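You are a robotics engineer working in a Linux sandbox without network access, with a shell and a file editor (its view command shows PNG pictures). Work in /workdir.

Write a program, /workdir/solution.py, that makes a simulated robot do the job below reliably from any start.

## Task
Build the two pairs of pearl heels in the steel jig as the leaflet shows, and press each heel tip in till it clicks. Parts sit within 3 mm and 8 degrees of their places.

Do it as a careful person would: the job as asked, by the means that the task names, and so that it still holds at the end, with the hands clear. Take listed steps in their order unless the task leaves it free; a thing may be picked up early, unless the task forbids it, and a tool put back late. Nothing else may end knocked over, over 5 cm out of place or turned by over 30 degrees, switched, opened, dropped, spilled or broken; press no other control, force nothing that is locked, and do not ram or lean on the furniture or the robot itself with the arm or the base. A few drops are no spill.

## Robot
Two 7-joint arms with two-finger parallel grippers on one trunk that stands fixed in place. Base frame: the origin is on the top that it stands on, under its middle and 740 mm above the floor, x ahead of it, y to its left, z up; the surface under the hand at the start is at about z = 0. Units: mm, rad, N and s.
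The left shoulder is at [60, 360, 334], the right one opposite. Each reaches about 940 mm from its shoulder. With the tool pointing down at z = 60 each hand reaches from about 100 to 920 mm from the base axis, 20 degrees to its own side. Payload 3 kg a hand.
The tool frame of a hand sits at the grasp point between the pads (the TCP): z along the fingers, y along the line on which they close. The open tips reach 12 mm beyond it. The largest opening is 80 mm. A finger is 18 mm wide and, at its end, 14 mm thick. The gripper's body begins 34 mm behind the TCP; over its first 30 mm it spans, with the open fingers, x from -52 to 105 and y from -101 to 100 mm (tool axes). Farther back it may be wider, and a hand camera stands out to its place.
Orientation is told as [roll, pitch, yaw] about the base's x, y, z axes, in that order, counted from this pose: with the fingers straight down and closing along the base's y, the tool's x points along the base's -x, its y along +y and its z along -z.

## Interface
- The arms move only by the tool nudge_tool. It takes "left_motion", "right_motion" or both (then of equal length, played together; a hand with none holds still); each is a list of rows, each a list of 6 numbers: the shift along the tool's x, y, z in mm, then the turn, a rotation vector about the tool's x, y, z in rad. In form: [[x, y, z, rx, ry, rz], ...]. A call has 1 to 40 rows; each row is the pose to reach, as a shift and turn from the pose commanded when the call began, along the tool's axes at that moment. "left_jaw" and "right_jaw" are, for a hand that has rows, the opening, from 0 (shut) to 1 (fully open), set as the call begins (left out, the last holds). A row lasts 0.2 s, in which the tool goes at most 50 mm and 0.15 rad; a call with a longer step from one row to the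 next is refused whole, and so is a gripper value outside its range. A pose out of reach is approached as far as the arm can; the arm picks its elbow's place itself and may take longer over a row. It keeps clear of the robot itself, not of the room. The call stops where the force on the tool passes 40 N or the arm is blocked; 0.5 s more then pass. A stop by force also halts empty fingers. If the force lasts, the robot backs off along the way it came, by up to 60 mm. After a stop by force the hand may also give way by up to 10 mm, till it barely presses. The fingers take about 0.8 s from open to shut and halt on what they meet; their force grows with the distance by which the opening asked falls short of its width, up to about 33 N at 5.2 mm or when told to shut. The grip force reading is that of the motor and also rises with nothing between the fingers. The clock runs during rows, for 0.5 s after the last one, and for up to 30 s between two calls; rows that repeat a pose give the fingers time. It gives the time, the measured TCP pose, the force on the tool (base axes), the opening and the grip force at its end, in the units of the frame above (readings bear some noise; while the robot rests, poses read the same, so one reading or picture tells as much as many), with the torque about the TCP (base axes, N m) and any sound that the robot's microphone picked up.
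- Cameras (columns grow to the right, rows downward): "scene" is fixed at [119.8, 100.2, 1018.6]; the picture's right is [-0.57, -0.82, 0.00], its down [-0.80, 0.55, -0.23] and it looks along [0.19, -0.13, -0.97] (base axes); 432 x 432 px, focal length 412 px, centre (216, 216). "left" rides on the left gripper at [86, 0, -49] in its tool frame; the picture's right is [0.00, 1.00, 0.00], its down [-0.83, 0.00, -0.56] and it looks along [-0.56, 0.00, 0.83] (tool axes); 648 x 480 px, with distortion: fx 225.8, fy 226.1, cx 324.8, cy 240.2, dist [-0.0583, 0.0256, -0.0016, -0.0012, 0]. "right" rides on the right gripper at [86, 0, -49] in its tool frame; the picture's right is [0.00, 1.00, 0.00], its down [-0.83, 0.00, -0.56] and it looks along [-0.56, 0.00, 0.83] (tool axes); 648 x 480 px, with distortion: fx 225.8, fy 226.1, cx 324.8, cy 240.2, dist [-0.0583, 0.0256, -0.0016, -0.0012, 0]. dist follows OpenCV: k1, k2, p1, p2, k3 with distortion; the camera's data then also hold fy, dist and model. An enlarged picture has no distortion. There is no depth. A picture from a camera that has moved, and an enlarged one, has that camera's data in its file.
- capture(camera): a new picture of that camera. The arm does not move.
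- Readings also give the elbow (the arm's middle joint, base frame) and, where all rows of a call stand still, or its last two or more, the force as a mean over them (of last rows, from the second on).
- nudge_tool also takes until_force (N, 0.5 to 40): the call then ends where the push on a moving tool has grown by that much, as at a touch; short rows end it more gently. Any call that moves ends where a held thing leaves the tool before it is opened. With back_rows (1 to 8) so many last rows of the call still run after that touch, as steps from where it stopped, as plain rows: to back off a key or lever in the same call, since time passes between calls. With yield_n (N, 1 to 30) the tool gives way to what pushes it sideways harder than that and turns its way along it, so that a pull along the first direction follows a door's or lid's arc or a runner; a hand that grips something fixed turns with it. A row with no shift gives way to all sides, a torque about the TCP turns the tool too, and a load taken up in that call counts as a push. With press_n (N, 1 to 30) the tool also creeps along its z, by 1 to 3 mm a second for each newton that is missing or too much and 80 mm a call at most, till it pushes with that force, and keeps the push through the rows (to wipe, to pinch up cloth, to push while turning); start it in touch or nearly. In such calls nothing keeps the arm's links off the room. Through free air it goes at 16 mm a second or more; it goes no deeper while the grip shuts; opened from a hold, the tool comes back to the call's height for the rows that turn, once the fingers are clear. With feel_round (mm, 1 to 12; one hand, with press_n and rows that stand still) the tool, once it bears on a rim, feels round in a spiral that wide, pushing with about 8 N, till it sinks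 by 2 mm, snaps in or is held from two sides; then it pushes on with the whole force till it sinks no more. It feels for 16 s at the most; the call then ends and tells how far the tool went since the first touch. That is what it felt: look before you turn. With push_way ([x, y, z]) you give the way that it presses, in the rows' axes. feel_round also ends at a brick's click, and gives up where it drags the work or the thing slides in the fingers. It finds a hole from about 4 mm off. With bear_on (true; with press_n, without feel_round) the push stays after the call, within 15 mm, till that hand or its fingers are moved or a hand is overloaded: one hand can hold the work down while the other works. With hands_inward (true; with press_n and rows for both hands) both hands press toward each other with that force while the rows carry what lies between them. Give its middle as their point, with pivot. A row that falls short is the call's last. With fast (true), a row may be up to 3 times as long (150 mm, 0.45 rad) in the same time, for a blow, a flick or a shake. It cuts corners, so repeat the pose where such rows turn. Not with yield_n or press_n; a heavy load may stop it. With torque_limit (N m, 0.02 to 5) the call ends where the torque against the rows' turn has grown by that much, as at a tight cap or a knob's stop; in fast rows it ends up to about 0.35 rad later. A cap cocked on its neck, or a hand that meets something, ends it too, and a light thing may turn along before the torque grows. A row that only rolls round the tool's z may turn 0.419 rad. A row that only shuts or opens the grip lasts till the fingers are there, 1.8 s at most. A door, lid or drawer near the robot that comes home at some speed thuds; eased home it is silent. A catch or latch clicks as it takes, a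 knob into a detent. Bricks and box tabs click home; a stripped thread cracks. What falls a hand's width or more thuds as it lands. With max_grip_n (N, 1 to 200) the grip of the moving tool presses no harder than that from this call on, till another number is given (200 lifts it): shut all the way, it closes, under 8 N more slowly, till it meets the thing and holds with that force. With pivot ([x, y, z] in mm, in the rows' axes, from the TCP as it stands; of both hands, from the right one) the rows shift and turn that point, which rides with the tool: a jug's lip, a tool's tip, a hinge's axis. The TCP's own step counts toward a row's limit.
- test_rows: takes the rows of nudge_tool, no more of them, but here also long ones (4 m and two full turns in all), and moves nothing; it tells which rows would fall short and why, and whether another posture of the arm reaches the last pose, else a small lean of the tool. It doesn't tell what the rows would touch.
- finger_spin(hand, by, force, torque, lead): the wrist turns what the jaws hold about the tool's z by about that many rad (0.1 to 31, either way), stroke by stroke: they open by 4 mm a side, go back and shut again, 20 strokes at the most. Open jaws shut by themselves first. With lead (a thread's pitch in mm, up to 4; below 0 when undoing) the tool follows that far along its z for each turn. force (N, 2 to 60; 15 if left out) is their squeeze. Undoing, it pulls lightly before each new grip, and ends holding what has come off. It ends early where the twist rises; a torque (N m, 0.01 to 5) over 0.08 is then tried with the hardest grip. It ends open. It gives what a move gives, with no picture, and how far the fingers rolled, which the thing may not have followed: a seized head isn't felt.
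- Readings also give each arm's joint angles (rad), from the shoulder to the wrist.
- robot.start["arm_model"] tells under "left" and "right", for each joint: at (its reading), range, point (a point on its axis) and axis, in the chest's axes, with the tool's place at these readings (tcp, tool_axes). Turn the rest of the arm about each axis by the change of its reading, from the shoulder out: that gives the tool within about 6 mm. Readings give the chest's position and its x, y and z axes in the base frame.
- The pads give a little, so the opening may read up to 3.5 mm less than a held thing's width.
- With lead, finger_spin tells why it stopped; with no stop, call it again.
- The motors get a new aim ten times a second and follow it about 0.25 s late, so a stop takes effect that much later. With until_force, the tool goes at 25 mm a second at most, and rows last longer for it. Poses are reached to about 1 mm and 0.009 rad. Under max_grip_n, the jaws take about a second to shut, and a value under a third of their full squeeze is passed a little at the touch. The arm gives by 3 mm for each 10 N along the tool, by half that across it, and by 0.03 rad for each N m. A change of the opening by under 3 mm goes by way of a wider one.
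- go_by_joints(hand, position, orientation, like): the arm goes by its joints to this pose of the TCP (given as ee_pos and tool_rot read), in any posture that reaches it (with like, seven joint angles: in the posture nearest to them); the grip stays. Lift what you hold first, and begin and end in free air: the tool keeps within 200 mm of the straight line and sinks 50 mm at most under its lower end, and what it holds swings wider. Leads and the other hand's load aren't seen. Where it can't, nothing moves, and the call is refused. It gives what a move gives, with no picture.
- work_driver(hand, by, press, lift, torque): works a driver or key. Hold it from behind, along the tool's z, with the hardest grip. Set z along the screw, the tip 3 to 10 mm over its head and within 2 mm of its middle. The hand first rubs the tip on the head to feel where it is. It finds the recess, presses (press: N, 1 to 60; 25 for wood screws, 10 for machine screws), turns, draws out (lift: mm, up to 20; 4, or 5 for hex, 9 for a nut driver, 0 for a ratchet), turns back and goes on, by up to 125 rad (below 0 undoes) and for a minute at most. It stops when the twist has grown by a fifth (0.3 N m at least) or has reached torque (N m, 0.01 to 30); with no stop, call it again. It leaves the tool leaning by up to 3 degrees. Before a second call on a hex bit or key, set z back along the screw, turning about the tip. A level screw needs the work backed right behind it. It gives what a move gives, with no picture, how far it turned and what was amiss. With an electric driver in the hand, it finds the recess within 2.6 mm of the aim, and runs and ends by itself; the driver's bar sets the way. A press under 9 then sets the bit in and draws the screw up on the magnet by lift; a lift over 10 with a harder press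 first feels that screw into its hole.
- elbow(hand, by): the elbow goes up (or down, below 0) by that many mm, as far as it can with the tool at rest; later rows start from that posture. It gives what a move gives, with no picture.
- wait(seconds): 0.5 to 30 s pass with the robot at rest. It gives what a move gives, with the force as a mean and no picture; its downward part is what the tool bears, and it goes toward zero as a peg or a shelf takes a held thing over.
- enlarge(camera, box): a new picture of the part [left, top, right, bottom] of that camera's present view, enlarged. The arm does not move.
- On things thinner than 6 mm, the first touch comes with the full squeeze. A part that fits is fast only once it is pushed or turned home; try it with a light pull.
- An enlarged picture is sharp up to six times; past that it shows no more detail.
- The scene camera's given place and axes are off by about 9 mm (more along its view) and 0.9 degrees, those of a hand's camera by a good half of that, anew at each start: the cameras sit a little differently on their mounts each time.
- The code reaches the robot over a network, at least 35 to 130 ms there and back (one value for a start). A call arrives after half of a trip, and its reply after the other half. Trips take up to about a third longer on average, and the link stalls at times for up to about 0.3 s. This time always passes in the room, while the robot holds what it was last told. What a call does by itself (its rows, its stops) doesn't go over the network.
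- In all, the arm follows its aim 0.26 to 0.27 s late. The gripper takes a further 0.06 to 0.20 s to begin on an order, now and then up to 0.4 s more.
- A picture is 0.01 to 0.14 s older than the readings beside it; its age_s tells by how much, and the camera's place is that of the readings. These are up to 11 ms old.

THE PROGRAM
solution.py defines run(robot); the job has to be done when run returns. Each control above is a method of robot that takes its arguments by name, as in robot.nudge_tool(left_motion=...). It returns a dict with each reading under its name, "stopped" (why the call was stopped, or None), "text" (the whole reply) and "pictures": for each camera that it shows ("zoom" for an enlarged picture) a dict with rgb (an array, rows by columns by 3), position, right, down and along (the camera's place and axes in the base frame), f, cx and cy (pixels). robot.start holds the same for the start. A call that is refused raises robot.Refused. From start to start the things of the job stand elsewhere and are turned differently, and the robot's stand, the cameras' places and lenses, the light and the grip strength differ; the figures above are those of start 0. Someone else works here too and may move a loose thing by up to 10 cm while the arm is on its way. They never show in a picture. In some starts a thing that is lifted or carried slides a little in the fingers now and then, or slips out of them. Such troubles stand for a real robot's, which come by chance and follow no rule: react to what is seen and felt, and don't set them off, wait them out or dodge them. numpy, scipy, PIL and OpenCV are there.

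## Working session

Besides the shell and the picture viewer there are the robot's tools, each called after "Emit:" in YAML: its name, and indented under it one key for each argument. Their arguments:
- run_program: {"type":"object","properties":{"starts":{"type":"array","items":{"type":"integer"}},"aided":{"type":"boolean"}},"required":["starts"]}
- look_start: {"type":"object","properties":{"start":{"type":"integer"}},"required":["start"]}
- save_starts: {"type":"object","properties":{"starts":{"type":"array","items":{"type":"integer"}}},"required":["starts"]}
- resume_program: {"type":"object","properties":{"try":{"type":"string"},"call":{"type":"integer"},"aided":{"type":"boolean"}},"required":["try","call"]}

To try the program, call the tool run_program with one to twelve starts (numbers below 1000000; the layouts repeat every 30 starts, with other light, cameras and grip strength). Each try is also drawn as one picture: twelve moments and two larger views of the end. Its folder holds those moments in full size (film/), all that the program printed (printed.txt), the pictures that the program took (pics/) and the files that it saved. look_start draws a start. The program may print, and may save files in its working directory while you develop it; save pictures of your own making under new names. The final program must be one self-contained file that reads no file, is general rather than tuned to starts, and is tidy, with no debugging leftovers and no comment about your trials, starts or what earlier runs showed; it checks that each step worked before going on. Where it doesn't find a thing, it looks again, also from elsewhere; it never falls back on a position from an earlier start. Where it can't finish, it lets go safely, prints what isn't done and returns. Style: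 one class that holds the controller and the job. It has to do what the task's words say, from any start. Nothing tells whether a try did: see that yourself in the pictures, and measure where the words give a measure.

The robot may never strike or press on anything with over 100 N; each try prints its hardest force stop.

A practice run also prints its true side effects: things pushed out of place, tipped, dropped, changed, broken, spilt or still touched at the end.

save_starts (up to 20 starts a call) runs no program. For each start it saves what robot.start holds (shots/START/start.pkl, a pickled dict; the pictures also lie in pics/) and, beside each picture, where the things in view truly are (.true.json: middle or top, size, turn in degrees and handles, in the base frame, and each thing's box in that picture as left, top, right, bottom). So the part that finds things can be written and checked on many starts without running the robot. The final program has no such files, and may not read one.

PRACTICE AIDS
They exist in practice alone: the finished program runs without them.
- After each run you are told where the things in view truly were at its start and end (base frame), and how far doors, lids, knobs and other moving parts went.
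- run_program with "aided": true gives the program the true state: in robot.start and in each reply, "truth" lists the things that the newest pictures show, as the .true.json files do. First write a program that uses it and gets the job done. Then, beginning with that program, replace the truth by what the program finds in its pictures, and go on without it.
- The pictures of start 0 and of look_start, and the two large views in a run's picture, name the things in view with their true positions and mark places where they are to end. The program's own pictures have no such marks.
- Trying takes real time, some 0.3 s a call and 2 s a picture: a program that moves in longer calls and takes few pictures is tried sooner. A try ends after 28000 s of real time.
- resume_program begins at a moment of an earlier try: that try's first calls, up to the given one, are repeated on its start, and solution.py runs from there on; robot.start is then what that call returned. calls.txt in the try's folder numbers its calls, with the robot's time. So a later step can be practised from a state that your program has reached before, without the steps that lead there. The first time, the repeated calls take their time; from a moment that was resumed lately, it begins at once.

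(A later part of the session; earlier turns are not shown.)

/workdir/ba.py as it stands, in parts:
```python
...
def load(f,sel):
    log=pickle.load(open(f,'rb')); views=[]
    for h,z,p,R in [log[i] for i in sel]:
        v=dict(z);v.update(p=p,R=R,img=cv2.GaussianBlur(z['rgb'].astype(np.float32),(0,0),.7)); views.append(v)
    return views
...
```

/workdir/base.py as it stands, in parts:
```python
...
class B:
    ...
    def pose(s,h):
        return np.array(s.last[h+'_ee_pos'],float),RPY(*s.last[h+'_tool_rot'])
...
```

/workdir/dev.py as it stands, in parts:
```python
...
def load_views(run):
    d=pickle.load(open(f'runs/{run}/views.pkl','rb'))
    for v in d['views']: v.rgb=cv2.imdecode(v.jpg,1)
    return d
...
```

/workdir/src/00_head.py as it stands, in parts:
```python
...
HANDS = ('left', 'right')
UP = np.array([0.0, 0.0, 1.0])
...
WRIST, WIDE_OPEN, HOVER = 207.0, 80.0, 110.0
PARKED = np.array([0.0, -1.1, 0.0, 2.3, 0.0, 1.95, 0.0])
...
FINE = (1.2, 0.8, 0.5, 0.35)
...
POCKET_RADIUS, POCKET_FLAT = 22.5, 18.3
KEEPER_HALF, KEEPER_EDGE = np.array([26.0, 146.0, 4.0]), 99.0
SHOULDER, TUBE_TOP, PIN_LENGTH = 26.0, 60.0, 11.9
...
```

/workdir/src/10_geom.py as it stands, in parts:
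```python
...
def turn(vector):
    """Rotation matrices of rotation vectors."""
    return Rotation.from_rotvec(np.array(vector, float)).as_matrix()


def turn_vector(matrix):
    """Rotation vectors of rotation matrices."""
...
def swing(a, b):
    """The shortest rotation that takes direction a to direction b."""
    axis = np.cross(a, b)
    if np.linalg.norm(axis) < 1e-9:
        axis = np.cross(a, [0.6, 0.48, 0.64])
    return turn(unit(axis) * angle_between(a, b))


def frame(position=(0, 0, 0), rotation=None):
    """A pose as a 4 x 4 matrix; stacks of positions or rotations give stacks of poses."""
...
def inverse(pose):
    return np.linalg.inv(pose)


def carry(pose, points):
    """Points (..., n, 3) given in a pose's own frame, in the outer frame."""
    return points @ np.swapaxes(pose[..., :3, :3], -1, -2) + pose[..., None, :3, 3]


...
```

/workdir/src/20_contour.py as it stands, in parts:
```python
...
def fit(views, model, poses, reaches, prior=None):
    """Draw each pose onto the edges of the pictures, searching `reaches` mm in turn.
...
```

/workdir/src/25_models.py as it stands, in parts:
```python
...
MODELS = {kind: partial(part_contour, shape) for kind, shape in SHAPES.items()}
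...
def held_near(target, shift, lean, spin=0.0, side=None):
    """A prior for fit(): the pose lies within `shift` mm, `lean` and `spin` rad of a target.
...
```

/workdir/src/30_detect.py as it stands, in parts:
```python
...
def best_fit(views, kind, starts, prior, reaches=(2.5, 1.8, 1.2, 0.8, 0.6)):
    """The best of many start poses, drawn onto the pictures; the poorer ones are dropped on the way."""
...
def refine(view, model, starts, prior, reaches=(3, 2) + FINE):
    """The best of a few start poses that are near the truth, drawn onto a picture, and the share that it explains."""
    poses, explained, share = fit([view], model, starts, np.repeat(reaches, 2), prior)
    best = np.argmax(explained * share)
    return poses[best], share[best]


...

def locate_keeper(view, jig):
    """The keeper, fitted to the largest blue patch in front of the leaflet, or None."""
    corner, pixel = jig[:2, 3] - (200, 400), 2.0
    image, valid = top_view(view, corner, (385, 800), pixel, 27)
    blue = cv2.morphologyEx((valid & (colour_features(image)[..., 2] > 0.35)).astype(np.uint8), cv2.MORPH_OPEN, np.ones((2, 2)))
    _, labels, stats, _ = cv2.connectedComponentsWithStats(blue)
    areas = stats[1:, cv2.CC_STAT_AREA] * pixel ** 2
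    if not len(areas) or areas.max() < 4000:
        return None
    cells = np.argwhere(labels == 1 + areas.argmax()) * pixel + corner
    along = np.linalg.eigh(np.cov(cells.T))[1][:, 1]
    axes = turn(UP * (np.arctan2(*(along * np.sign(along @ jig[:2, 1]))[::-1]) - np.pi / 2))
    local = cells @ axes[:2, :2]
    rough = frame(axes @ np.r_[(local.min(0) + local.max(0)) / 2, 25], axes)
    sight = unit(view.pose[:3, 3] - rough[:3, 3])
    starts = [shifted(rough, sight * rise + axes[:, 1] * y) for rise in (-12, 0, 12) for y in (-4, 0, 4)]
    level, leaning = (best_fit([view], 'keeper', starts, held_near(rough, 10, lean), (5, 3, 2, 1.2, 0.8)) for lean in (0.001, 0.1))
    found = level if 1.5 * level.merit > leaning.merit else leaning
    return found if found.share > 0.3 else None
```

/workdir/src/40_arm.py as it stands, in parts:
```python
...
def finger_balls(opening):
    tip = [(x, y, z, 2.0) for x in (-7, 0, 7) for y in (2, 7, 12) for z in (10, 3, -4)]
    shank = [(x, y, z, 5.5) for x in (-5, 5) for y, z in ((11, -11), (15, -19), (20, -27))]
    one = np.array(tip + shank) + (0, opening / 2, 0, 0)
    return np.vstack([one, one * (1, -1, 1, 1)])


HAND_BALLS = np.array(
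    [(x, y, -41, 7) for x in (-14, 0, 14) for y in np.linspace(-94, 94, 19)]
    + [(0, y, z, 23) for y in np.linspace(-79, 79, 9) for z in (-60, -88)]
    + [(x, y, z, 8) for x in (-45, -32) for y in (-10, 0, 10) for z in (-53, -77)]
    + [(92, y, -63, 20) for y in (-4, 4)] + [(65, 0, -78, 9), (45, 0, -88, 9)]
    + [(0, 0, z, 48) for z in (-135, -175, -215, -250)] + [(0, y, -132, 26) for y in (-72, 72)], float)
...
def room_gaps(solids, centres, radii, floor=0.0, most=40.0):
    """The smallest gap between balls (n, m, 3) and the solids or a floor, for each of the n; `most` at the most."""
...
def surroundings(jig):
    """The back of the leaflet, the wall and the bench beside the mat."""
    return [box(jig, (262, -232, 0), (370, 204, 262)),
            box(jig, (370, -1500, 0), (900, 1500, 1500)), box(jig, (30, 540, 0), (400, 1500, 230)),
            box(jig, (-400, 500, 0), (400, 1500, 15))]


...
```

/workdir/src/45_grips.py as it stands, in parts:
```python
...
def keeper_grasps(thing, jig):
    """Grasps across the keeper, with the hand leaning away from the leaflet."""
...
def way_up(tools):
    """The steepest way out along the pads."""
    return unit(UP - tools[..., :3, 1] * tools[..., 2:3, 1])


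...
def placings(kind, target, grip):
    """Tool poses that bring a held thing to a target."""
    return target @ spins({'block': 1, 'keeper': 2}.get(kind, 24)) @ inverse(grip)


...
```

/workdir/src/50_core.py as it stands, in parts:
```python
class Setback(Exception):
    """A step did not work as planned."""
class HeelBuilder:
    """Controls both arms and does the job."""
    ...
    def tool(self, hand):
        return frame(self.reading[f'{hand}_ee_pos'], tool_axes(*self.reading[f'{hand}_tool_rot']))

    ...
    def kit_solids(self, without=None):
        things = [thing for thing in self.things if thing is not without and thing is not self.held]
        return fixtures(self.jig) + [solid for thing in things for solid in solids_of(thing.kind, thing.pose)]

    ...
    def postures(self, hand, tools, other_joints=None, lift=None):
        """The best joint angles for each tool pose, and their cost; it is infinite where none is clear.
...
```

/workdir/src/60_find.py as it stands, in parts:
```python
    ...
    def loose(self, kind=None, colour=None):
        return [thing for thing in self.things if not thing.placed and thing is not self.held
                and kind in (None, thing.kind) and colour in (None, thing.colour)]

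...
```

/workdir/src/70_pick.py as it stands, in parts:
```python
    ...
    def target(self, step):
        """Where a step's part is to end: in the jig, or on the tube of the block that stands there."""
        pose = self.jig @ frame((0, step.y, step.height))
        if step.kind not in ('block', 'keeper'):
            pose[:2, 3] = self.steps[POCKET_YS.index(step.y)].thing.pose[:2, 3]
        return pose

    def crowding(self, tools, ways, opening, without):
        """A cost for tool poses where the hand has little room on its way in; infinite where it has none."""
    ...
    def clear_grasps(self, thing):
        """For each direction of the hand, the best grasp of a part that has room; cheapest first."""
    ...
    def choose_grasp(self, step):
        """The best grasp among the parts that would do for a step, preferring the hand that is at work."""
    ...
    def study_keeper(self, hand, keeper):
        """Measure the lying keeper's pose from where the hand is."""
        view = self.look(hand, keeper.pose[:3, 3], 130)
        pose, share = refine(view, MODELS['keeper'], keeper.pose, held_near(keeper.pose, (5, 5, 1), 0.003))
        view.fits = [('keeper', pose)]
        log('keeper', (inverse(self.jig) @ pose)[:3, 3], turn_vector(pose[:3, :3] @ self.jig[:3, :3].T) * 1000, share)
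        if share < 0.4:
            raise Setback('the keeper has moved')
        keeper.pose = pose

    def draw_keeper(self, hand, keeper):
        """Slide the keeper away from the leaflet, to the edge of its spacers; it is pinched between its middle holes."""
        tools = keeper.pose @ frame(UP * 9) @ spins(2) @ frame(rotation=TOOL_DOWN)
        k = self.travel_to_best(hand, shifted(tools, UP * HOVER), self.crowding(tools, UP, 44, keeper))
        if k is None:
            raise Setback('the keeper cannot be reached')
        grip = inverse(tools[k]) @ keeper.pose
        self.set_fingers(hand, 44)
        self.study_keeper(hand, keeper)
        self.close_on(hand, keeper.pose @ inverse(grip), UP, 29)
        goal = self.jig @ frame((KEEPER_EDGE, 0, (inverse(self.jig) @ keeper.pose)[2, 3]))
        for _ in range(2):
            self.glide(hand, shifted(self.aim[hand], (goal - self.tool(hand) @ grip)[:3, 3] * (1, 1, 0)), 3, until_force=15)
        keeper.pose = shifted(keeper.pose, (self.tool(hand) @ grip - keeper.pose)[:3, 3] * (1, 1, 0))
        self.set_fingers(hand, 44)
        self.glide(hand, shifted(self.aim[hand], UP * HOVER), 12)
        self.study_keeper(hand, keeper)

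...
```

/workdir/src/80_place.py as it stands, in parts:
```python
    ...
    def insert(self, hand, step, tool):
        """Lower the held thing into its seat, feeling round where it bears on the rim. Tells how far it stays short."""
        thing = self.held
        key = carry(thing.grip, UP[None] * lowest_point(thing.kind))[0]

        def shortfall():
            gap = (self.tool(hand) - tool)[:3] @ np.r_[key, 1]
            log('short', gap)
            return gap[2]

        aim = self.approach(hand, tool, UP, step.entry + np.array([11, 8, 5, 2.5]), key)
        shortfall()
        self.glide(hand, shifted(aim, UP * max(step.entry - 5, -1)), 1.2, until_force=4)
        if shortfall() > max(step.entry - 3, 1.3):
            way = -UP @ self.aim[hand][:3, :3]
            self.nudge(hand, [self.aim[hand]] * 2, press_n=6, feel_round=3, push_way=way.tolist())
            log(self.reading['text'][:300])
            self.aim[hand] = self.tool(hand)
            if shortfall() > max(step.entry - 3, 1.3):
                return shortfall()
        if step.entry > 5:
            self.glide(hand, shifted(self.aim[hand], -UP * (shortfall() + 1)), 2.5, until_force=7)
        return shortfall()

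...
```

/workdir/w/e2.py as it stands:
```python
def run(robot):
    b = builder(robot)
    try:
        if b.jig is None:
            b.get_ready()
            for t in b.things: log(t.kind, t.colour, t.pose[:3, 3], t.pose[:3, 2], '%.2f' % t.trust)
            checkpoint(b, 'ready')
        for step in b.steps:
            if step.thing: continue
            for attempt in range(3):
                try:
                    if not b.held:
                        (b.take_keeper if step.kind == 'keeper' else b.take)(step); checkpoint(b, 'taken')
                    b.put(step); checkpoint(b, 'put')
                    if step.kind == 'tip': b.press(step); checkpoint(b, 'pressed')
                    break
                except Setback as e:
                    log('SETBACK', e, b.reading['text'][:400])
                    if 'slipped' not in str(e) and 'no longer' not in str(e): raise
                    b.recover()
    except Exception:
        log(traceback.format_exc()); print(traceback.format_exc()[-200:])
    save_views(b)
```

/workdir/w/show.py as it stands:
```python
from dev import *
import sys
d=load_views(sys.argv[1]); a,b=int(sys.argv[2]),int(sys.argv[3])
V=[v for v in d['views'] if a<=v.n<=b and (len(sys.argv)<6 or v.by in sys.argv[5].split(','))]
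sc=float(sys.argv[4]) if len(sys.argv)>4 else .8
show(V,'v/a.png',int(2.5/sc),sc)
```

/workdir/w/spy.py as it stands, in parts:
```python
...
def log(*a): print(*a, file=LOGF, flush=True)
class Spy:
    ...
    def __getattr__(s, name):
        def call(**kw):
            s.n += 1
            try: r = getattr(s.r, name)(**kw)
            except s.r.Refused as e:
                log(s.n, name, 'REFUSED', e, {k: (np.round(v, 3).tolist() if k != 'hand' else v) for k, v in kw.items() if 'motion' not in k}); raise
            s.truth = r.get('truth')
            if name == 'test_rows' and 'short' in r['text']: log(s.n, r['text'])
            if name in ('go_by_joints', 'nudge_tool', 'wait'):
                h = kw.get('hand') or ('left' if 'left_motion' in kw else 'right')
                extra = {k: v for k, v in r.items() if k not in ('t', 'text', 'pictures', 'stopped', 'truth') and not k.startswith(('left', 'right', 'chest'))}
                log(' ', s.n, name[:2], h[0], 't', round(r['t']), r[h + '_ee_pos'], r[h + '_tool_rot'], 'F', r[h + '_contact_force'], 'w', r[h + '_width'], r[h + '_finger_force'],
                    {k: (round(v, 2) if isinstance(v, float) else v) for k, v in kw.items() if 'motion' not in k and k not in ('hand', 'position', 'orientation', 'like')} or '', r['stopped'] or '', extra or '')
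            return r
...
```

```bash
cd /workdir && cut -c1-260 runs/013_start0/log.txt
```

```text
  101 go l t 172 [182.8, 102.4, 167.3] [0.0, 0.522, -0.351] F [0.0, 0.4, -0.1] w 18.3 0.1   
  104 go l t 182 [182.3, 102.4, 167.8] [0.002, -0.26, 1.875] F [-0.4, -0.7, -0.2] w 18.3 0.1   
  106 nu l t 183 [181.9, 102.0, 103.5] [0.002, -0.262, 1.875] F [-0.5, 0.1, -0.2] w 22.6 0.0 {'left_jaw': 0.28}  
take block pink trust 0.69 share 0.55 [181.89 102.93  29.22] [ 0.14 -0.02 -0.32] [ 0. -0.  1.] cost 2.36
  108 nu l t 185 [183.1, 102.4, 79.1] [0.002, -0.26, 1.875] F [-0.1, -0.2, 0.4] w 22.6 0.1   
  109 nu l t 186 [181.6, 101.4, 71.9] [0.002, -0.26, 1.875] F [-0.1, 0.3, 0.7] w 22.6 0.1 {'until_force': 8}  
  110 nu l t 188 [182.5, 102.1, 65.8] [0.002, -0.26, 1.875] F [0.3, 0.3, 1.1] w 22.6 0.1 {'until_force': 8}  
  111 nu l t 189 [182.5, 102.3, 57.9] [0.002, -0.26, 1.875] F [0.1, -0.5, 0.0] w 22.6 0.0 {'until_force': 5}  
at [0.21 0.15 0.11]
  112 nu l t 190 [182.5, 102.3, 57.9] [0.002, -0.26, 1.875] F [-0.3, 0.5, -0.5] w 7.1 33.3 {'left_jaw': 0.0}  
  113 nu l t 193 [181.4, 101.9, 167.5] [0.002, -0.26, 1.875] F [-0.7, 0.3, -1.6] w 7.1 33.3   
== CHECKPOINT 113 taken cpu 9
  114 go l t 200 [350.4, 32.4, 158.6] [0.0, -0.258, 0.377] F [0.2, 0.5, -0.5] w 7.1 33.1   
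load block share 0.69 [12.81 -0.3  46.56] d [ 0.91 -0.28 -0.99] turn [ 1.54 16.37  7.01]
  116 nu l t 202 [350.7, 33.3, 158.6] [0.003, -0.277, 0.384] F [-0.8, 0.8, -0.4] w 7.1 33.0   
  117 nu l t 204 [349.6, 33.6, 87.0] [0.002, -0.277, 0.384] F [0.8, 0.6, -0.4] w 7.1 33.3   
load block share 0.74 [12.69 -0.28 46.65] d [-0.13  0.03  0.09] turn [-0.41 -0.39  0.15]
base jig share 0.61 [0.11 0.03 0.66]
  120 nu l t 205 [349.8, 33.4, 83.9] [0.002, -0.278, 0.386] F [0.0, -0.1, -0.5] w 7.1 33.3   
  121 nu l t 206 [349.8, 33.5, 78.2] [0.002, -0.278, 0.386] F [-0.2, -0.3, -0.4] w 7.1 32.7 {'until_force': 8}  
  122 nu l t 207 [351.0, 33.0, 75.4] [0.002, -0.278, 0.386] F [0.5, -1.2, 0.1] w 7.1 32.8 {'until_force': 8}  
  123 nu l t 208 [350.2, 32.2, 73.4] [0.002, -0.278, 0.386] F [0.6, 0.0, 0.3] w 7.1 33.4 {'until_force': 8}  
short [-0.   -0.94  4.59]
  124 nu l t 209 [350.1, 32.4, 70.8] [0.002, -0.278, 0.384] F [0.1, -0.6, 0.1] w 7.1 33.2 {'until_force': 4} stopped in row 4 (left hand): the force on the tool changed by as much as was asked; the commanded pose now lies on the row's line, as far along as the
short [-0.1  -0.74  1.99]
  125 nu l t 227 [348.3, 33.3, 68.4] [-0.016, -0.284, 0.389] F [7.8, -4.5, 6.2] w 7.2 33.2 {'press_n': 6, 'feel_round': 3, 'push_way': [0.27443298625778634, -0.0019232111721169884, 0.9616043039173758]}  {'the left tool went since the first touch': [-1.9, 1.0, 
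t: 227.0
left_ee_pos: [348.3, 33.3, 68.4]
left_tool_rot: [-0.016, -0.284, 0.389]
left_contact_force: [7.8, -4.5, 6.2]
left_mean force: [0.59, 0.58, 5.27]
left_moment: [-0.14, -0.31, 0.02]
left_width: 7.2
left_finger_force: 33.2
left_joint angles: [0.993, 0.258, -0.169, 2.583, -0.869, 0.288, 2.054]
l
short [-1.32 -0.51 -0.39]
short [-1.32 -0.51 -0.39]
  126 nu l t 229 [348.6, 33.4, 68.4] [-0.016, -0.286, 0.389] F [0.4, 1.5, -0.8] w 17.1 0.0 {'left_jaw': 0.21}  
  127 nu l t 230 [345.3, 36.5, 108.7] [-0.002, -0.276, 0.384] F [-0.5, -0.6, -0.3] w 17.1 0.1   
placed block share 0.81 [-0.02 -0.21 -0.24] [-2.37  5.2   0.  ]
  129 nu l t 232 [347.3, 34.8, 145.3] [-0.002, -0.276, 0.382] F [-0.6, 0.2, 0.0] w 17.1 0.0   
== CHECKPOINT 129 put cpu 10
  130 go l t 238 [271.4, -282.0, 172.4] [0.002, 0.227, -0.239] F [0.6, 0.4, -0.5] w 17.1 0.1   
  133 nu l t 243 [271.6, -279.3, 172.6] [-0.002, 0.235, -0.03] F [0.5, -0.3, 0.7] w 17.1 0.0   
  135 nu l t 244 [272.5, -279.7, 108.8] [-0.002, 0.234, -0.03] F [0.1, 0.9, -0.2] w 22.0 0.0 {'left_jaw': 0.28}  
take block silver trust 0.74 share 0.51 [ 265.3  -279.28   34.82] [-0.34  0.06  1.18] [ 0.23 -0.01  0.97] cost 0.91
  137 nu l t 246 [271.9, -279.6, 85.8] [0.0, 0.234, -0.03] F [-0.2, -0.2, 0.4] w 22.0 0.0   
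  138 nu l t 247 [271.7, -279.9, 78.5] [0.0, 0.234, -0.03] F [0.1, 0.2, 0.6] w 22.0 0.0 {'until_force': 8}  
  139 nu l t 249 [271.4, -279.6, 72.2] [-0.002, 0.234, -0.03] F [0.3, 0.1, 0.2] w 22.0 0.0 {'until_force': 8}  
  140 nu l t 250 [271.9, -278.9, 64.3] [0.0, 0.234, -0.03] F [0.5, 0.4, -0.4] w 22.0 0.0 {'until_force': 5}  
at [0.26 0.54 0.08]
  141 nu l t 251 [271.9, -279.0, 64.4] [-0.002, 0.234, -0.03] F [0.2, 1.3, 0.6] w 7.5 33.0 {'left_jaw': 0.0}  
  142 nu l t 254 [271.6, -279.2, 173.3] [0.0, 0.234, -0.03] F [0.2, -0.1, 0.0] w 7.5 33.2   
== CHECKPOINT 142 taken cpu 17
  143 go l t 256 [350.9, -24.7, 158.9] [0.002, 0.007, -0.794] F [0.5, -0.5, -0.4] w 7.5 32.8   
load block share 0.72 [-1.13 -0.25 50.8 ] d [-1.16 -0.28  1.57] turn [1.68 7.09 0.35]
  145 nu l t 257 [349.9, -23.6, 160.4] [0.002, -0.002, -0.794] F [0.2, -0.3, -0.9] w 7.5 33.4   
  146 nu l t 259 [350.6, -24.5, 87.7] [0.002, -0.002, -0.794] F [0.3, -0.2, -0.1] w 7.5 32.7   
load block share 0.65 [-1.27 -0.2  51.06] d [-0.14  0.05  0.26] turn [-0.8   7.74  4.38]
base jig share 0.58 [ 0.27 -0.47 -0.08]
  149 nu l t 261 [350.8, -23.8, 84.0] [0.004, -0.01, -0.796] F [0.3, 0.4, -0.5] w 7.5 32.7   
  150 nu l t 262 [349.2, -24.1, 81.9] [0.004, -0.01, -0.796] F [0.5, -0.1, -0.1] w 7.5 33.2 {'until_force': 8}  
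  151 nu l t 263 [349.3, -24.2, 77.9] [0.004, -0.01, -0.795] F [0.3, -0.9, -0.7] w 7.5 33.0 {'until_force': 8}  
  152 nu l t 264 [349.3, -23.8, 75.7] [0.004, -0.01, -0.795] F [0.2, -0.8, 0.6] w 7.5 32.8 {'until_force': 8}  
short [-0.47  0.24  4.92]
  153 nu l t 265 [349.3, -23.5, 73.2] [0.004, -0.01, -0.795] F [0.3, -0.1, 0.5] w 7.5 32.8 {'until_force': 4} stopped in row 5 (left hand): the force on the tool changed by as much as was asked; the commanded pose now lies on the row's line, as far along as th
short [-0.47  0.54  2.42]
  154 nu l t 283 [350.1, -25.2, 70.1] [-0.002, -0.009, -0.724] F [0.8, 3.7, 8.9] w 7.5 32.9 {'press_n': 6, 'feel_round': 3, 'push_way': [0.009999833334166663, -0.003999789335541856, 0.9999420008273278]}  {'the left tool went since the first touch': [0.7, -0.9,
t: 282.9
left_ee_pos: [350.1, -25.2, 70.1]
left_tool_rot: [-0.002, -0.009, -0.724]
left_contact_force: [0.8, 3.7, 8.9]
left_mean force: [0.21, 0.8, 5.17]
left_moment: [0.03, -0.22, -0.03]
left_width: 7.5
left_finger_force: 32.9
left_joint angles: [0.878, 0.328, 0.042, 2.454, -0.038, 0.353, 0.23]
lef
short [ 0.18 -1.26 -0.68]
short [ 0.18 -1.26 -0.68]
  155 nu l t 284 [350.1, -25.1, 70.1] [0.0, -0.009, -0.724] F [-0.1, 0.3, -0.1] w 17.5 0.1 {'left_jaw': 0.21}  
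  156 nu l t 286 [349.8, -25.6, 111.3] [-0.002, -0.002, -0.724] F [0.4, 0.1, 0.4] w 17.5 0.1   
placed block share 0.76 [ 0.44 -0.46 -0.2 ] [4.54 4.57 0.  ]
  158 nu l t 287 [349.3, -24.3, 145.5] [-0.002, 0.0, -0.724] F [-0.6, 0.3, 1.0] w 17.5 0.0   
== CHECKPOINT 158 put cpu 18
  159 go l t 293 [421.1, 181.7, 400.4] [0.021, -0.006, -0.356] F [-0.5, 0.2, -0.3] w 17.5 0.0   
  160 go l t 295 [229.9, 360.0, 559.7] [0.002, 0.005, 0.002] F [-0.4, -0.4, -0.4] w 17.5 0.0   
  161 go r t 297 [440.3, -64.5, 428.6] [-0.173, 0.042, 1.054] F [-0.1, -0.3, -0.4] w 80.0 0.1   
  162 go r t 299 [190.4, 282.8, 167.8] [-0.004, -0.258, 2.14] F [0.5, -0.1, 0.0] w 80.0 0.0   
  166 nu r t 305 [190.4, 282.6, 168.1] [-0.004, -0.26, 2.202] F [0.0, 0.3, -0.4] w 80.0 0.0   
  168 nu r t 307 [190.0, 283.9, 102.7] [-0.002, -0.26, 2.201] F [-1.0, 0.2, 0.9] w 21.8 0.1 {'right_jaw': 0.28}  
take block silver trust 0.70 share 0.60 [190.2  282.73  29.3 ] [ 0.14 -0.13  0.26] [-0.  0.  1.] cost 2.06
  170 nu r t 308 [190.9, 282.4, 80.0] [-0.002, -0.26, 2.201] F [0.7, -0.2, -0.6] w 21.8 0.0   
  171 nu r t 310 [190.6, 280.9, 72.5] [-0.002, -0.26, 2.201] F [0.8, 0.5, 0.7] w 21.8 0.0 {'until_force': 8}  
  172 nu r t 311 [190.1, 282.3, 64.9] [-0.002, -0.26, 2.201] F [-0.3, 0.7, -0.8] w 21.8 0.1 {'until_force': 8}  
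  173 nu r t 313 [191.4, 282.1, 59.4] [-0.002, -0.26, 2.203] F [-0.4, -0.6, -0.7] w 21.8 0.0 {'until_force': 5}  
at [0.63 0.11 0.94]
  174 nu r t 314 [191.4, 282.1, 59.3] [-0.002, -0.26, 2.201] F [-0.3, 0.2, 0.0] w 7.0 33.0 {'right_jaw': 0.0}  
  175 nu r t 316 [192.8, 281.2, 169.0] [-0.002, -0.26, 2.201] F [0.0, 0.3, -0.6] w 7.0 32.8   
== CHECKPOINT 175 taken cpu 27
  176 go r t 318 [317.4, 96.2, 208.5] [-0.122, -0.129, 1.487] F [0.0, -0.5, -0.5] w 7.0 33.0   
  177 go r t 320 [349.5, -84.4, 159.7] [-0.002, -0.262, 0.674] F [0.6, -1.0, -0.5] w 7.0 32.8   
load block share 0.65 [12.47  0.2  48.09] d [ 0.64  0.16 -0.23] turn [ 4.77  8.69 11.49]
  179 go r t 322 [350.3, -83.1, 159.7] [0.0, -0.268, 0.682] F [0.3, 0.0, -0.6] w 7.0 33.1   
  180 nu r t 324 [350.3, -83.3, 87.0] [0.0, -0.268, 0.682] F [0.5, -0.2, -0.1] w 7.0 32.8   
load block share 0.68 [12.49  0.2  47.92] d [ 0.02 -0.   -0.17] turn [-0.22 -3.45 -1.99]
base jig share 0.43 [ 0.06 -0.03  0.08]
  183 nu r t 325 [350.8, -83.7, 82.8] [0.0, -0.268, 0.682] F [0.5, -0.2, -0.2] w 7.0 33.3   
  184 nu r t 326 [350.2, -83.2, 79.4] [0.0, -0.268, 0.682] F [0.6, -0.5, -0.5] w 7.0 32.6 {'until_force': 8}  
  185 nu r t 327 [350.1, -83.6, 76.7] [0.0, -0.268, 0.682] F [0.1, -0.4, 0.3] w 7.0 33.3 {'until_force': 8}  
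  186 nu r t 328 [350.3, -83.7, 74.6] [0.0, -0.268, 0.682] F [0.0, -0.3, 0.1] w 7.0 32.9 {'until_force': 8}  
short [-0.16 -0.27  5.2 ]
  187 nu r t 330 [350.2, -83.6, 72.5] [0.0, -0.268, 0.682] F [-0.1, -0.2, 0.7] w 7.0 32.8 {'until_force': 4} stopped in row 4 (right hand): the force on the tool changed by as much as was asked; the commanded pose now lies on the row's line, as far along as th
short [-0.26 -0.17  3.1 ]
  188 nu r t 338 [348.3, -84.1, 69.7] [-0.01, -0.265, 0.705] F [1.1, -0.1, 0.2] w 7.0 33.0 {'press_n': 6, 'feel_round': 3, 'push_way': [0.26480336271843147, 1.3877787807814457e-17, 0.9643024313424762]} stopped in row 2 (right hand): it sank and bears again, or
t: 337.8
left_ee_pos: [230.2, 359.7, 559.5]
left_tool_rot: [0.003, 0.009, 0.0]
left_contact_force: [-0.2, -0.3, 0.0]
left_mean force: [0.07, 0.0, 0.05]
left_moment: [-0.01, 0.0, 0.0]
left_width: 17.5
left_finger_force: 0.1
left_joint angles: [0.002, -1.098, 0.002, 2.299, -0.002, 1.95, 0.002]
left_el
short [-1.98 -1.13  0.3 ]
short [-1.98 -1.13  0.3 ]
  189 nu r t 340 [348.3, -84.1, 69.5] [-0.01, -0.265, 0.705] F [0.5, -0.8, 0.2] w 17.4 0.0 {'right_jaw': 0.21}  
  190 nu r t 341 [346.4, -83.9, 114.6] [-0.01, -0.265, 0.705] F [-0.4, 0.6, 0.3] w 17.4 0.1   
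placed block share 0.79 [-0.31 -0.28 -0.22] [-2.36  3.49  0.  ]
  192 nu r t 343 [347.1, -84.2, 150.0] [-0.01, -0.265, 0.705] F [-0.1, -0.7, -0.2] w 17.4 0.1   
== CHECKPOINT 192 put cpu 28
  193 go r t 345 [413.7, 3.6, 318.0] [-0.003, 0.114, 0.002] F [0.2, 0.5, -0.3] w 17.4 0.0   
  196 go r t 349 [464.9, 3.6, 144.5] [0.011, -0.036, 0.004] F [-0.4, 0.8, -0.9] w 17.4 0.0   
  197 nu r t 350 [464.8, 3.7, 144.5] [0.011, -0.036, 0.004] F [0.7, -0.7, -0.4] w 44.2 0.0 {'right_jaw': 0.55}  
keeper [115.65  -0.16  23.84] [ 10.62 -36.15   2.69] 0.50921587639709
  199 nu r t 353 [466.0, 2.9, 55.7] [0.011, -0.036, 0.004] F [-0.2, 0.8, -0.5] w 44.2 0.1   
  200 nu r t 354 [466.7, 5.2, 46.1] [0.011, -0.036, 0.004] F [1.0, -0.5, -0.5] w 44.2 0.1 {'until_force': 8}  
  201 nu r t 356 [466.0, 4.6, 40.2] [0.011, -0.036, 0.004] F [0.6, 1.8, -0.2] w 44.2 0.0 {'until_force': 8}  
  202 nu r t 357 [465.5, 4.2, 31.9] [0.011, -0.036, 0.004] F [-0.9, 0.2, -1.2] w 44.2 0.1 {'until_force': 5}  
at [-0.56  0.25 -0.93]
  203 nu r t 359 [465.4, 4.2, 32.0] [0.011, -0.036, 0.004] F [-0.3, -1.4, 3.3] w 23.3 33.7 {'right_jaw': 0.0}  
  204 nu r t 360 [465.4, 4.2, 31.9] [0.009, -0.036, 0.004] F [0.1, 1.3, 0.2] w 44.1 0.0 {'right_jaw': 0.55}  
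SETBACK the fingers missed t: 359.9
left_ee_pos: [230.2, 359.6, 559.5]
left_tool_rot: [0.003, 0.009, 0.0]
left_contact_force: [-0.3, -0.2, -0.7]
left_mean force: [0.19, -0.17, 0.08]
left_moment: [0.0, 0.01, 0.0]
left_width: 17.5
left_finger_force: 0.1
left_joint angles: [0.002, -1.098, 0.002, 2.299, -0.002, 1.95, 0.002]
left_elbow: [-181.7, 361.7, 550.6]
right_ee_pos: [465.4, 4.2, 31.9]
right_tool_rot: [0.009, -0.036, 0.004
Traceback (most recent call last):
  File "solution.py", line 1829, in run
    (b.take_keeper if step.kind == 'keeper' else b.take)(step); checkpoint(b, 'taken')
    ~~~~~~~~~~~~~~~~~~~~~~~~~~~~~~~~~~~~~~~~~~~~~~~~~~~~^^^^^^
  File "solution.py", line 1603, in take_keeper
    self.draw_keeper(hand, keeper)
    ~~~~~~~~~~~~~~~~^^^^^^^^^^^^^^
  File "solution.py", line 1589, in draw_keeper
    self.close_on(hand, keeper.pose @ inverse(grip), UP, 29)
    ~~~~~~~~~~~~~^^^^^^^^^^^^^^^^^^^^^^^^^^^^^^^^^^^^^^^^^^^
  File "solution.py", line 1562, in close_on
    raise Setback('the fingers missed')
<run_path>.Setback: the fingers missed
```

```bash
cd /workdir && export OMP_NUM_THREADS=1 OPENBLAS_NUM_THREADS=1 && ./py w/show.py 013_start0 191 204 0.8
```

```text
(no output)
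```

View /workdir/v/a.png

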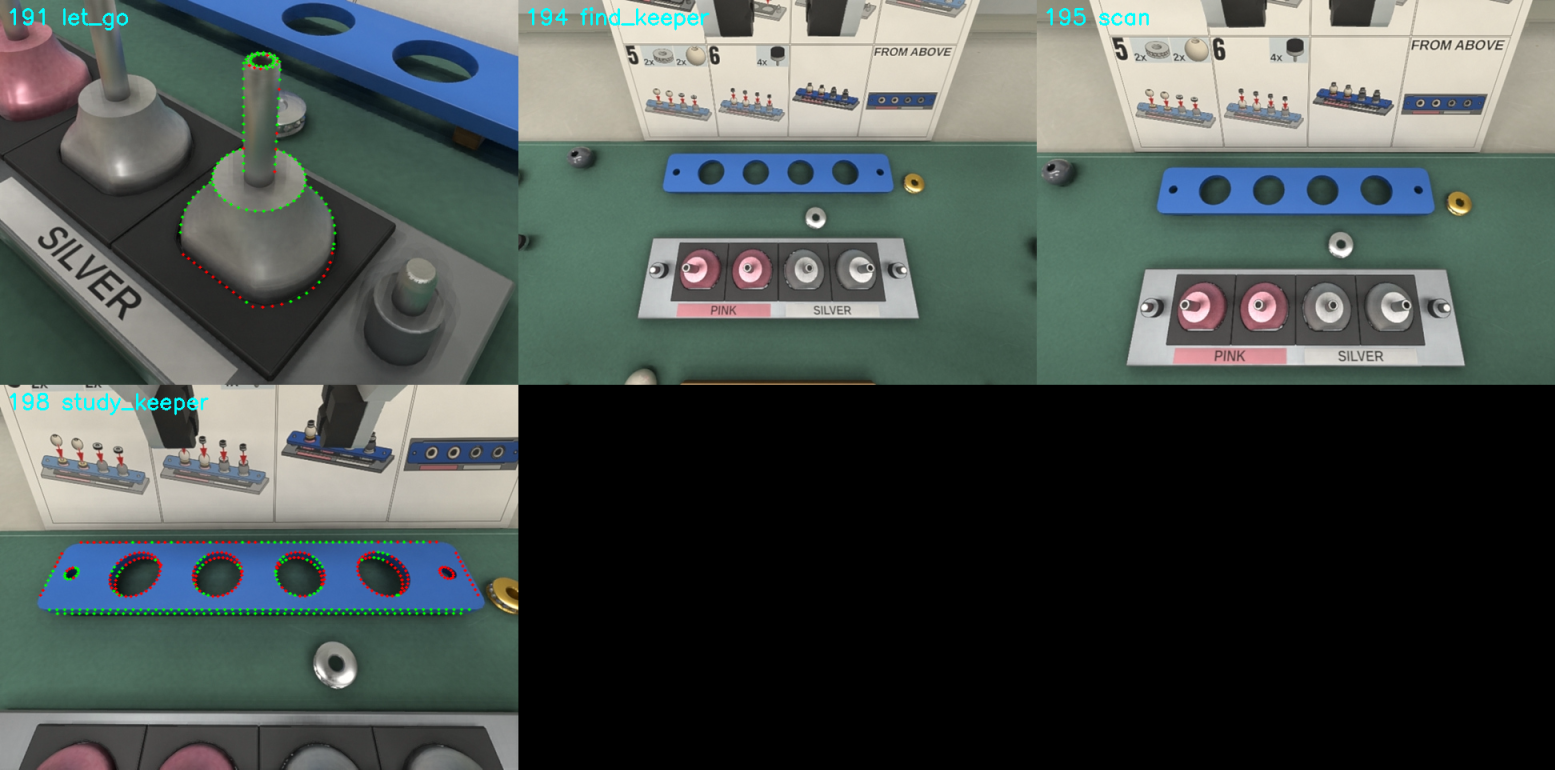

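```bash
cd /workdir && export OMP_NUM_THREADS=1 OPENBLAS_NUM_THREADS=1 && cat > w/a.py <<'E'
from dev import *
np.set_printoptions(precision=2,suppress=True)
d=load_views('013_start0'); jig=d['jig']; V={v.n:v for v in d['views']}
print(jig[:3,3],turn_vector(jig[:3,:3])*1000)
for n in (194,195,198):
    v=V[n]; f=locate_keeper(v,jig)
    if f: print(n,(inverse(jig)@f.pose)[:3,3],turn_vector(f.pose[:3,:3])*1000,f.share)
    for lean in (.001,.1):
        p=jig@frame((115,0,25)); P,e,s=fit([v],MODELS['keeper'],p,np.repeat((2,1.2,.8,.5),3),held_near(p,10,lean))
        print('   ',lean,(inverse(jig)@P[0])[:3,3],turn_vector(P[0,:3,:3])*1000,e,s)
E
./py w/a.py
```

```text
[350.74   4.16   0.  ] [0.   0.   0.42]
194 [114.16  -0.78  25.36] [  9.39 -39.88   4.58] 0.5545876016532298
    0.001 [114.49  -0.34  25.42] [0.04 0.15 0.02] [606.95] [0.37]
    0.1 [114.12  -0.87  25.45] [ 11.09 -42.36   5.06] [793.72] [0.49]
195 [114.35  -0.37  25.36] [0.08 0.07 0.21] 0.5769133848717133
    0.001 [114.39  -0.41  25.34] [0.08 0.18 0.05] [781.43] [0.48]
    0.1 [114.13  -0.05  25.43] [ -6.08 -21.69  -3.25] [835.46] [0.52]
198 [114.93   0.03  25.06] [-0.08 -0.24 -1.04] 0.8450008544396393
    0.001 [114.95   0.03  25.06] [-0.08 -0.2  -0.95] [1247.11] [0.77]
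    0.1 [114.95   0.02  25.04] [-0.05 -5.34 -0.99] [1314.83] [0.81]
```

```bash
cd /workdir && python - <<'E'
p='src/30_detect.py'; s=open(p).read()
a=s.index("    level, leaning = (best_fit([view], 'keeper'")
s=s[:a]+'''    return fit_keeper(view, starts, rough, (5, 3, 2, 1.2, 0.8), 2.5)
'''
s=s.replace('''def locate_keeper(view, jig):''','''def fit_keeper(view, starts, rough, reaches, doubt):
    """The lying keeper in a picture, or None. It is taken to be level unless a lean fits `doubt` times better."""
    flat = frame(rough[:3, 3], swing(rough[:3, 2], UP) @ rough[:3, :3])
    level, leaning = (best_fit([view], 'keeper', starts, held_near(near, 10, lean), reaches) for near, lean in ((flat, 0.001), (rough, 0.1)))
    found = level if doubt * level.merit > leaning.merit else leaning
    return found if found.share > 0.3 else None


def locate_keeper(view, jig):''')
open(p,'w').write(s)
p='src/70_pick.py'; s=open(p).read()
a=s.index("        pose, share = refine(view, MODELS['keeper'], keeper.pose"); b=s.index("    def draw_keeper")
s=s[:a]+'''        found = fit_keeper(view, keeper.pose, keeper.pose, (3, 2) + FINE, 1.4)
        if found is None:
            raise Setback('the keeper has moved')
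        keeper.pose = found.pose
        view.fits = [('keeper', found.pose)]
        log('keeper', (inverse(self.jig) @ found.pose)[:3, 3], turn_vector(found.pose[:3, :3] @ self.jig[:3, :3].T) * 1000, found.share)

'''+s[b:]
s=s.replace("UP, 29)","UP, KEEPER_WEB)")
open(p,'w').write(s)
p='src/00_head.py'; s=open(p).read()
s=s.replace("KEEPER_HALF, KEEPER_EDGE = np.array([26.0, 146.0, 4.0]), 99.0","KEEPER_HALF, KEEPER_WEB, KEEPER_EDGE = np.array([26.0, 146.0, 4.0]), 25.0, 99.0")
open(p,'w').write(s)
p='src/80_place.py'; s=open(p).read()
s=s.replace("            log(self.reading['text'][:300])\n","")
open(p,'w').write(s)
p='w/spy.py'; s=open(p).read()
s=s.replace("if 'motion' not in k and k not in ('hand', 'position', 'orientation', 'like')} or '', r['stopped'] or '', extra or '')","if 'motion' not in k and k not in ('hand', 'position', 'orientation', 'like', 'push_way')} or '', (r['stopped'] or '').replace('the force on the tool changed by as much as was asked', 'FORCE').split(';')[0], extra or '')")
s=s.replace("not k.startswith(('left', 'right', 'chest'))","not k.startswith(('left', 'right', 'chest', 'stopped'))")
open(p,'w').write(s)
E
sed -i "s/log('SETBACK', e, b.reading\['text'\]\[:400\])/log('SETBACK', e)/" w/e2.py
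./mk.sh w/spy.py w/e2.py && ./py w/res.py 013_start0 192
```

```text
1844 solution.py
```

Emit:
resume_program:
  try: "013_start0"
  call: 192

```text
start 0: the program ran to its end; ended at 357 s after 16 calls; force stops 0; side effects: none; picture: runs/014_start0/film.png
truly, at the start (base frame, mm): keeper plate middle [466.0, 4.0, 25.0], turned -90.0 degrees; pink heel block middle [182.0, 105.0, 39.0], turned -4.0 degrees; gold crystal ring middle [456.0, -176.0, 13.0], turned -65.0 degrees; white pearl middle [460.0, 362.0, 22.0], turned -112.0 degrees; pink heel block middle [316.0, -363.0, 39.0], turned -67.0 degrees; gold crystal ring middle [233.0, 319.0, 13.0], turned -46.0 degrees; white pearl middle [249.0, 136.0, 22.0], turned -73.0 degrees; silver heel block middle [270.0, -279.0, 43.0], turned -47.0 degrees; silver crystal ring middle [138.0, -12.0, 4.0], turned 174.0 degrees; grey pearl middle [372.0, -314.0, 22.0], turned 0.0 degrees; silver heel block middle [190.0, 285.0, 39.0], turned -3.0 degrees; silver crystal ring middle [411.0, -43.0, 13.0], turned -114.0 degrees; grey pearl middle [489.0, 272.0, 22.0], turned -122.0 degrees; heel tip middle [336.0, 327.0, 21.0], turned -26.0 degrees; heel tip middle [380.0, 307.0, 21.0], turned 134.0 degrees; heel tip middle [161.0, -210.0, 12.0], turned 9.0 degrees
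truly, at the end (base frame, mm): keeper plate middle [450.0, 4.0, 25.0], turned -90.0 degrees; pink heel block middle [354.0, 33.0, 49.0], turned -89.0 degrees; gold crystal ring middle [456.0, -176.0, 13.0], turned -65.0 degrees; white pearl middle [460.0, 362.0, 22.0], turned -112.0 degrees; pink heel block middle [353.0, 91.0, 49.0], turned -90.0 degrees; gold crystal ring middle [233.0, 319.0, 13.0], turned -46.0 degrees; white pearl middle [249.0, 136.0, 22.0], turned -73.0 degrees; silver heel block middle [353.0, -24.0, 49.0], turned -89.0 degrees; silver crystal ring middle [138.0, -12.0, 4.0], turned 174.0 degrees; grey pearl middle [372.0, -314.0, 22.0], turned 0.0 degrees; silver heel block middle [353.0, -83.0, 49.0], turned -88.0 degrees; silver crystal ring middle [411.0, -43.0, 13.0], turned -114.0 degrees; grey pearl middle [489.0, 272.0, 22.0], turned -122.0 degrees; heel tip middle [336.0, 327.0, 21.0], turned -26.0 degrees; heel tip middle [380.0, 307.0, 21.0], turned 134.0 degrees; heel tip middle [161.0, -210.0, 12.0], turned 9.0 degrees
~~~~~~~~~~~~~~~~~~~~~~~~~~~~~~~~~~~~~~~~~~~~~~~~~~^^^^^^
  File "solution.py", line 1612, in take_keeper
    raise Setback('the keeper cannot be taken')
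<run_path>.Setback: the keeper cannot be taken
```

```bash
cd /workdir && cut -c1-220 runs/014_start0/log.txt | head -120
```

```text
  193 go r t 337 [413.8, 3.0, 318.4] [-0.004, 0.108, 0.0] F [-0.5, -0.2, -1.3] w 16.9 0.2   
  196 go r t 341 [465.5, 3.7, 144.9] [0.0, -0.002, 0.002] F [-0.3, 0.2, -0.1] w 16.9 0.0   
  197 nu r t 342 [465.5, 3.4, 144.7] [0.0, -0.003, 0.0] F [-0.8, -0.4, -0.6] w 44.3 0.1 {'right_jaw': 0.55}  
keeper [114.87  -0.09  24.82] [-0.48  0.   -2.55] 0.6938667212073372
  199 nu r t 345 [465.7, 3.3, 56.1] [0.0, -0.003, 0.0] F [-0.2, -0.3, 0.6] w 44.3 0.2   
  200 nu r t 346 [465.2, 5.1, 47.9] [0.0, -0.002, 0.002] F [0.0, 0.2, -0.2] w 44.3 0.0 {'until_force': 8}  
  201 nu r t 347 [465.8, 4.1, 40.9] [0.0, -0.003, 0.0] F [0.4, 0.1, 0.4] w 44.3 0.1 {'until_force': 8}  
  202 nu r t 349 [465.6, 4.3, 33.6] [0.0, -0.003, 0.0] F [-0.5, 0.3, -0.8] w 44.3 0.0 {'until_force': 5}  
at [-0.01  0.18 -0.22]
  203 nu r t 350 [465.6, 4.2, 33.7] [-0.002, -0.003, 0.002] F [-0.8, -1.3, 1.2] w 23.1 32.6 {'right_jaw': 0.0}  
  204 nu r t 352 [449.4, 4.3, 33.7] [0.002, -0.003, 0.002] F [-0.7, 1.9, 3.0] w 23.1 33.5 {'until_force': 15}  
  205 nu r t 353 [449.7, 3.8, 33.5] [0.002, -0.003, 0.002] F [-1.6, 0.1, 2.2] w 23.1 32.8 {'until_force': 15}  
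  206 nu r t 354 [449.8, 3.7, 33.4] [0.0, -0.003, 0.002] F [0.4, -0.8, 0.8] w 44.4 0.0 {'right_jaw': 0.55}  
  207 nu r t 357 [450.5, 5.3, 143.7] [0.0, -0.003, 0.002] F [0.8, 0.6, -0.1] w 44.4 0.1   
keeper [99.23 -0.27 25.37] [-0.85 -0.11  1.73] 0.6887326277661274
SETBACK the keeper cannot be taken
Traceback (most recent call last):
  File "solution.py", line 1834, in run
    (b.take_keeper if step.kind == 'keeper' else b.take)(step); checkpoint(b, 'taken')
    ~~~~~~~~~~~~~~~~~~~~~~~~~~~~~~~~~~~~~~~~~~~~~~~~~~~~^^^^^^
  File "solution.py", line 1612, in take_keeper
    raise Setback('the keeper cannot be taken')
<run_path>.Setback: the keeper cannot be taken
```

```bash
cd /workdir && export OMP_NUM_THREADS=1 OPENBLAS_NUM_THREADS=1 && cat >> dev.py <<'E'
def log(*a): print(*a)
def state(run,n=None):
    S=pickle.load(open(f'runs/{run}/states.pkl','rb')); b=HeelBuilder.__new__(HeelBuilder); vars(b).update(pickle.loads(S[n or max(S)])); return b
np.set_printoptions(precision=2,suppress=True,linewidth=200)
E
sed -i "s/        log(traceback.format_exc()); print/        checkpoint(b, 'end'); log(traceback.format_exc()); print/" w/e2.py
cat > w/a.py <<'E'
from dev import *
b=state('013_start0',192); k=b.loose('keeper')[0]; k.pose=b.jig@frame((99.2,0,25.3))
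for t in b.things: print(t.kind,t.colour,(inverse(b.jig)@t.pose)[:3,3],t.placed)
P=b.clear_grasps(k); print(len(P))
for p in P[:8]:
    print(p.lean,p.spin,p.cost,(inverse(b.jig)@p.tool)[:3,3])
    g=inverse(p.tool)@k.pose; T=placings('keeper',b.target(b.steps[4]),g)
    print('   ',b.crowding(T,UP,60,k),[b.postures(h,p.tool[None],PARKED,way_up(p.tool)*HOVER)[1] for h in HANDS],b.postures('right',T,PARKED,UP*80)[1])
E
./py w/a.py
```

```text
keeper blue [99.2  0.  25.3] False
pearl grey [  20.88 -318.59   22.  ] False
tip black [ -22.28 -299.55   26.4 ] False
ring silver [ 60.04 -46.44  12.75] False
ring gold [ 104.99 -179.82   12.75] False
ring silver [-213.23  -15.6     3.75] False
tip black [-190.29 -214.17   17.39] False
pearl grey [138.64 269.06  22.  ] False
pearl white [-101.7   132.68   21.99] False
pearl white [108.66 358.54  21.99] False
tip black [-15.5  323.37  26.4 ] False
tip black [ 28.65 303.42  26.4 ] False
ring gold [-117.58  315.03   12.75] False
block pink [ 0.   86.85 19.8 ] True
block pink [ 0.  29.  19.8] True
block silver [  0.  -29.   19.8] True
block silver [  0.  -87.   19.8] True
8
0.14 (0, 0, 58) 1.3125783497593206 [97.81  0.   30.44]
    [0.65 0.65] [array([1.68]), array([0.26])] [0.28 1.7 ]
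0.14 (1, 0, 58) 1.3125783497593206 [97.81 -0.   30.44]
    [0.65 0.65] [array([0.26]), array([1.7])] [0.71 0.25]
0.09 (1, 0, 66) 1.900527549476983 [94.26 -0.   30.59]
    [0.71 0.71] [array([0.24]), array([1.67])] [1.13 0.24]
0.09 (0, 0, 66) 1.900527549476985 [94.26  0.   30.59]
    [0.71 0.71] [array([1.65]), array([0.24])] [0.26 1.69]
0.14 (1, 58, 58) 2.3547568819142803 [97.81 58.   30.44]
    [0.68 0.65] [array([0.27]), array([1.67])] [0.42 0.26]
0.14 (0, 58, 58) 2.354756881914292 [97.81 58.   30.44]
    [0.68 0.65] [array([1.61]), array([0.25])] [0.27 1.62]
0.09 (1, 58, 66) 2.941071926397692 [94.26 58.   30.59]
    [0.75 0.71] [array([0.25]), array([1.7])] [0.6  0.25]
0.09 (0, 58, 66) 2.941071926397705 [94.26 58.   30.59]
    [0.75 0.71] [array([1.55]), array([0.24])] [0.25 1.62]
```

```bash
cd /workdir && export OMP_NUM_THREADS=1 OPENBLAS_NUM_THREADS=1 && cat > w/a.py <<'E'
from dev import *
b=state('013_start0',192); k=b.loose('keeper')[0]; k.pose=b.jig@frame((99.23,-.27,25.37),turn((-.00085,-.0001,.0017)))
P=b.clear_grasps(k); print(len(P)); p=b.choose_grasp(b.steps[4]); print(p and p.cost)
S=b.kit_solids(k)+surroundings(b.jig)
for p in keeper_grasps(k,b.jig):
    if p.spin[0] or p.spin[1]: continue
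    balls=np.vstack([HAND_BALLS+(0,0,0,2.5),finger_balls(p.opening)]); c=carry(p.tool[None],balls[:,:3]); path=np.concatenate([c+way_up(p.tool)*d for d in (0,12,30,60)])
    g=[room_gaps([s],path,balls[:,3],-40,20).min() for s in S]
    print(p.lean,p.opening,[(round(g[i],1),(inverse(b.jig)@S[i].pose)[:3,3].round()) for i in np.argsort(g)[:3]])
E
./py w/a.py; ./py w/show.py 014_start0 191 214 0.6
```

```text
0
None
0.0 58 [(np.float64(-6.3), array([224., -14., 132.])), (np.float64(2.0), array([  0., -29.,  63.])), (np.float64(2.7), array([ 0., 29., 63.]))]
0.0 66 [(np.float64(-2.6), array([224., -14., 132.])), (np.float64(1.2), array([  0., -29.,  63.])), (np.float64(1.9), array([ 0., 29., 63.]))]
0.0 78 [(np.float64(1.0), array([-5.,  0., 10.])), (np.float64(1.8), array([  0., -29.,  63.])), (np.float64(2.6), array([ 0., 29., 63.]))]
0.09 58 [(np.float64(0.9), array([224., -14., 132.])), (np.float64(1.1), array([  0., -29.,  63.])), (np.float64(1.9), array([ 0., 29., 63.]))]
0.09 66 [(np.float64(1.1), array([  0., -29.,  63.])), (np.float64(1.8), array([ 0., 29., 63.])), (np.float64(4.5), array([224., -14., 132.]))]
0.09 78 [(np.float64(-0.4), array([  0., -29.,  63.])), (np.float64(0.4), array([ 0., 29., 63.])), (np.float64(0.4), array([-5.,  0., 10.]))]
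0.14 58 [(np.float64(1.1), array([  0., -29.,  63.])), (np.float64(1.9), array([ 0., 29., 63.])), (np.float64(2.9), array([  0., -29.,  43.]))]
0.14 66 [(np.float64(0.0), array([  0., -29.,  63.])), (np.float64(0.8), array([ 0., 29., 63.])), (np.float64(2.5), array([  0., -29.,  43.]))]
0.14 78 [(np.float64(-0.9), array([  0., -29.,  63.])), (np.float64(-0.2), array([-5.,  0., 10.])), (np.float64(-0.1), array([ 0., 29., 63.]))]
0.18 58 [(np.float64(-1.4), array([  0., -29.,  43.])), (np.float64(-1.1), array([ 0., 29., 43.])), (np.float64(0.5), array([  0., -29.,  63.]))]
0.18 66 [(np.float64(-1.7), array([  0., -29.,  43.])), (np.float64(-1.3), array([ 0., 29., 43.])), (np.float64(-0.4), array([  0., -29.,  63.]))]
0.18 78 [(np.float64(-1.3), array([  0., -29.,  43.])), (np.float64(-1.1), array([ 0., 29., 43.])), (np.float64(-0.9), array([  0., -29.,  63.]))]
```

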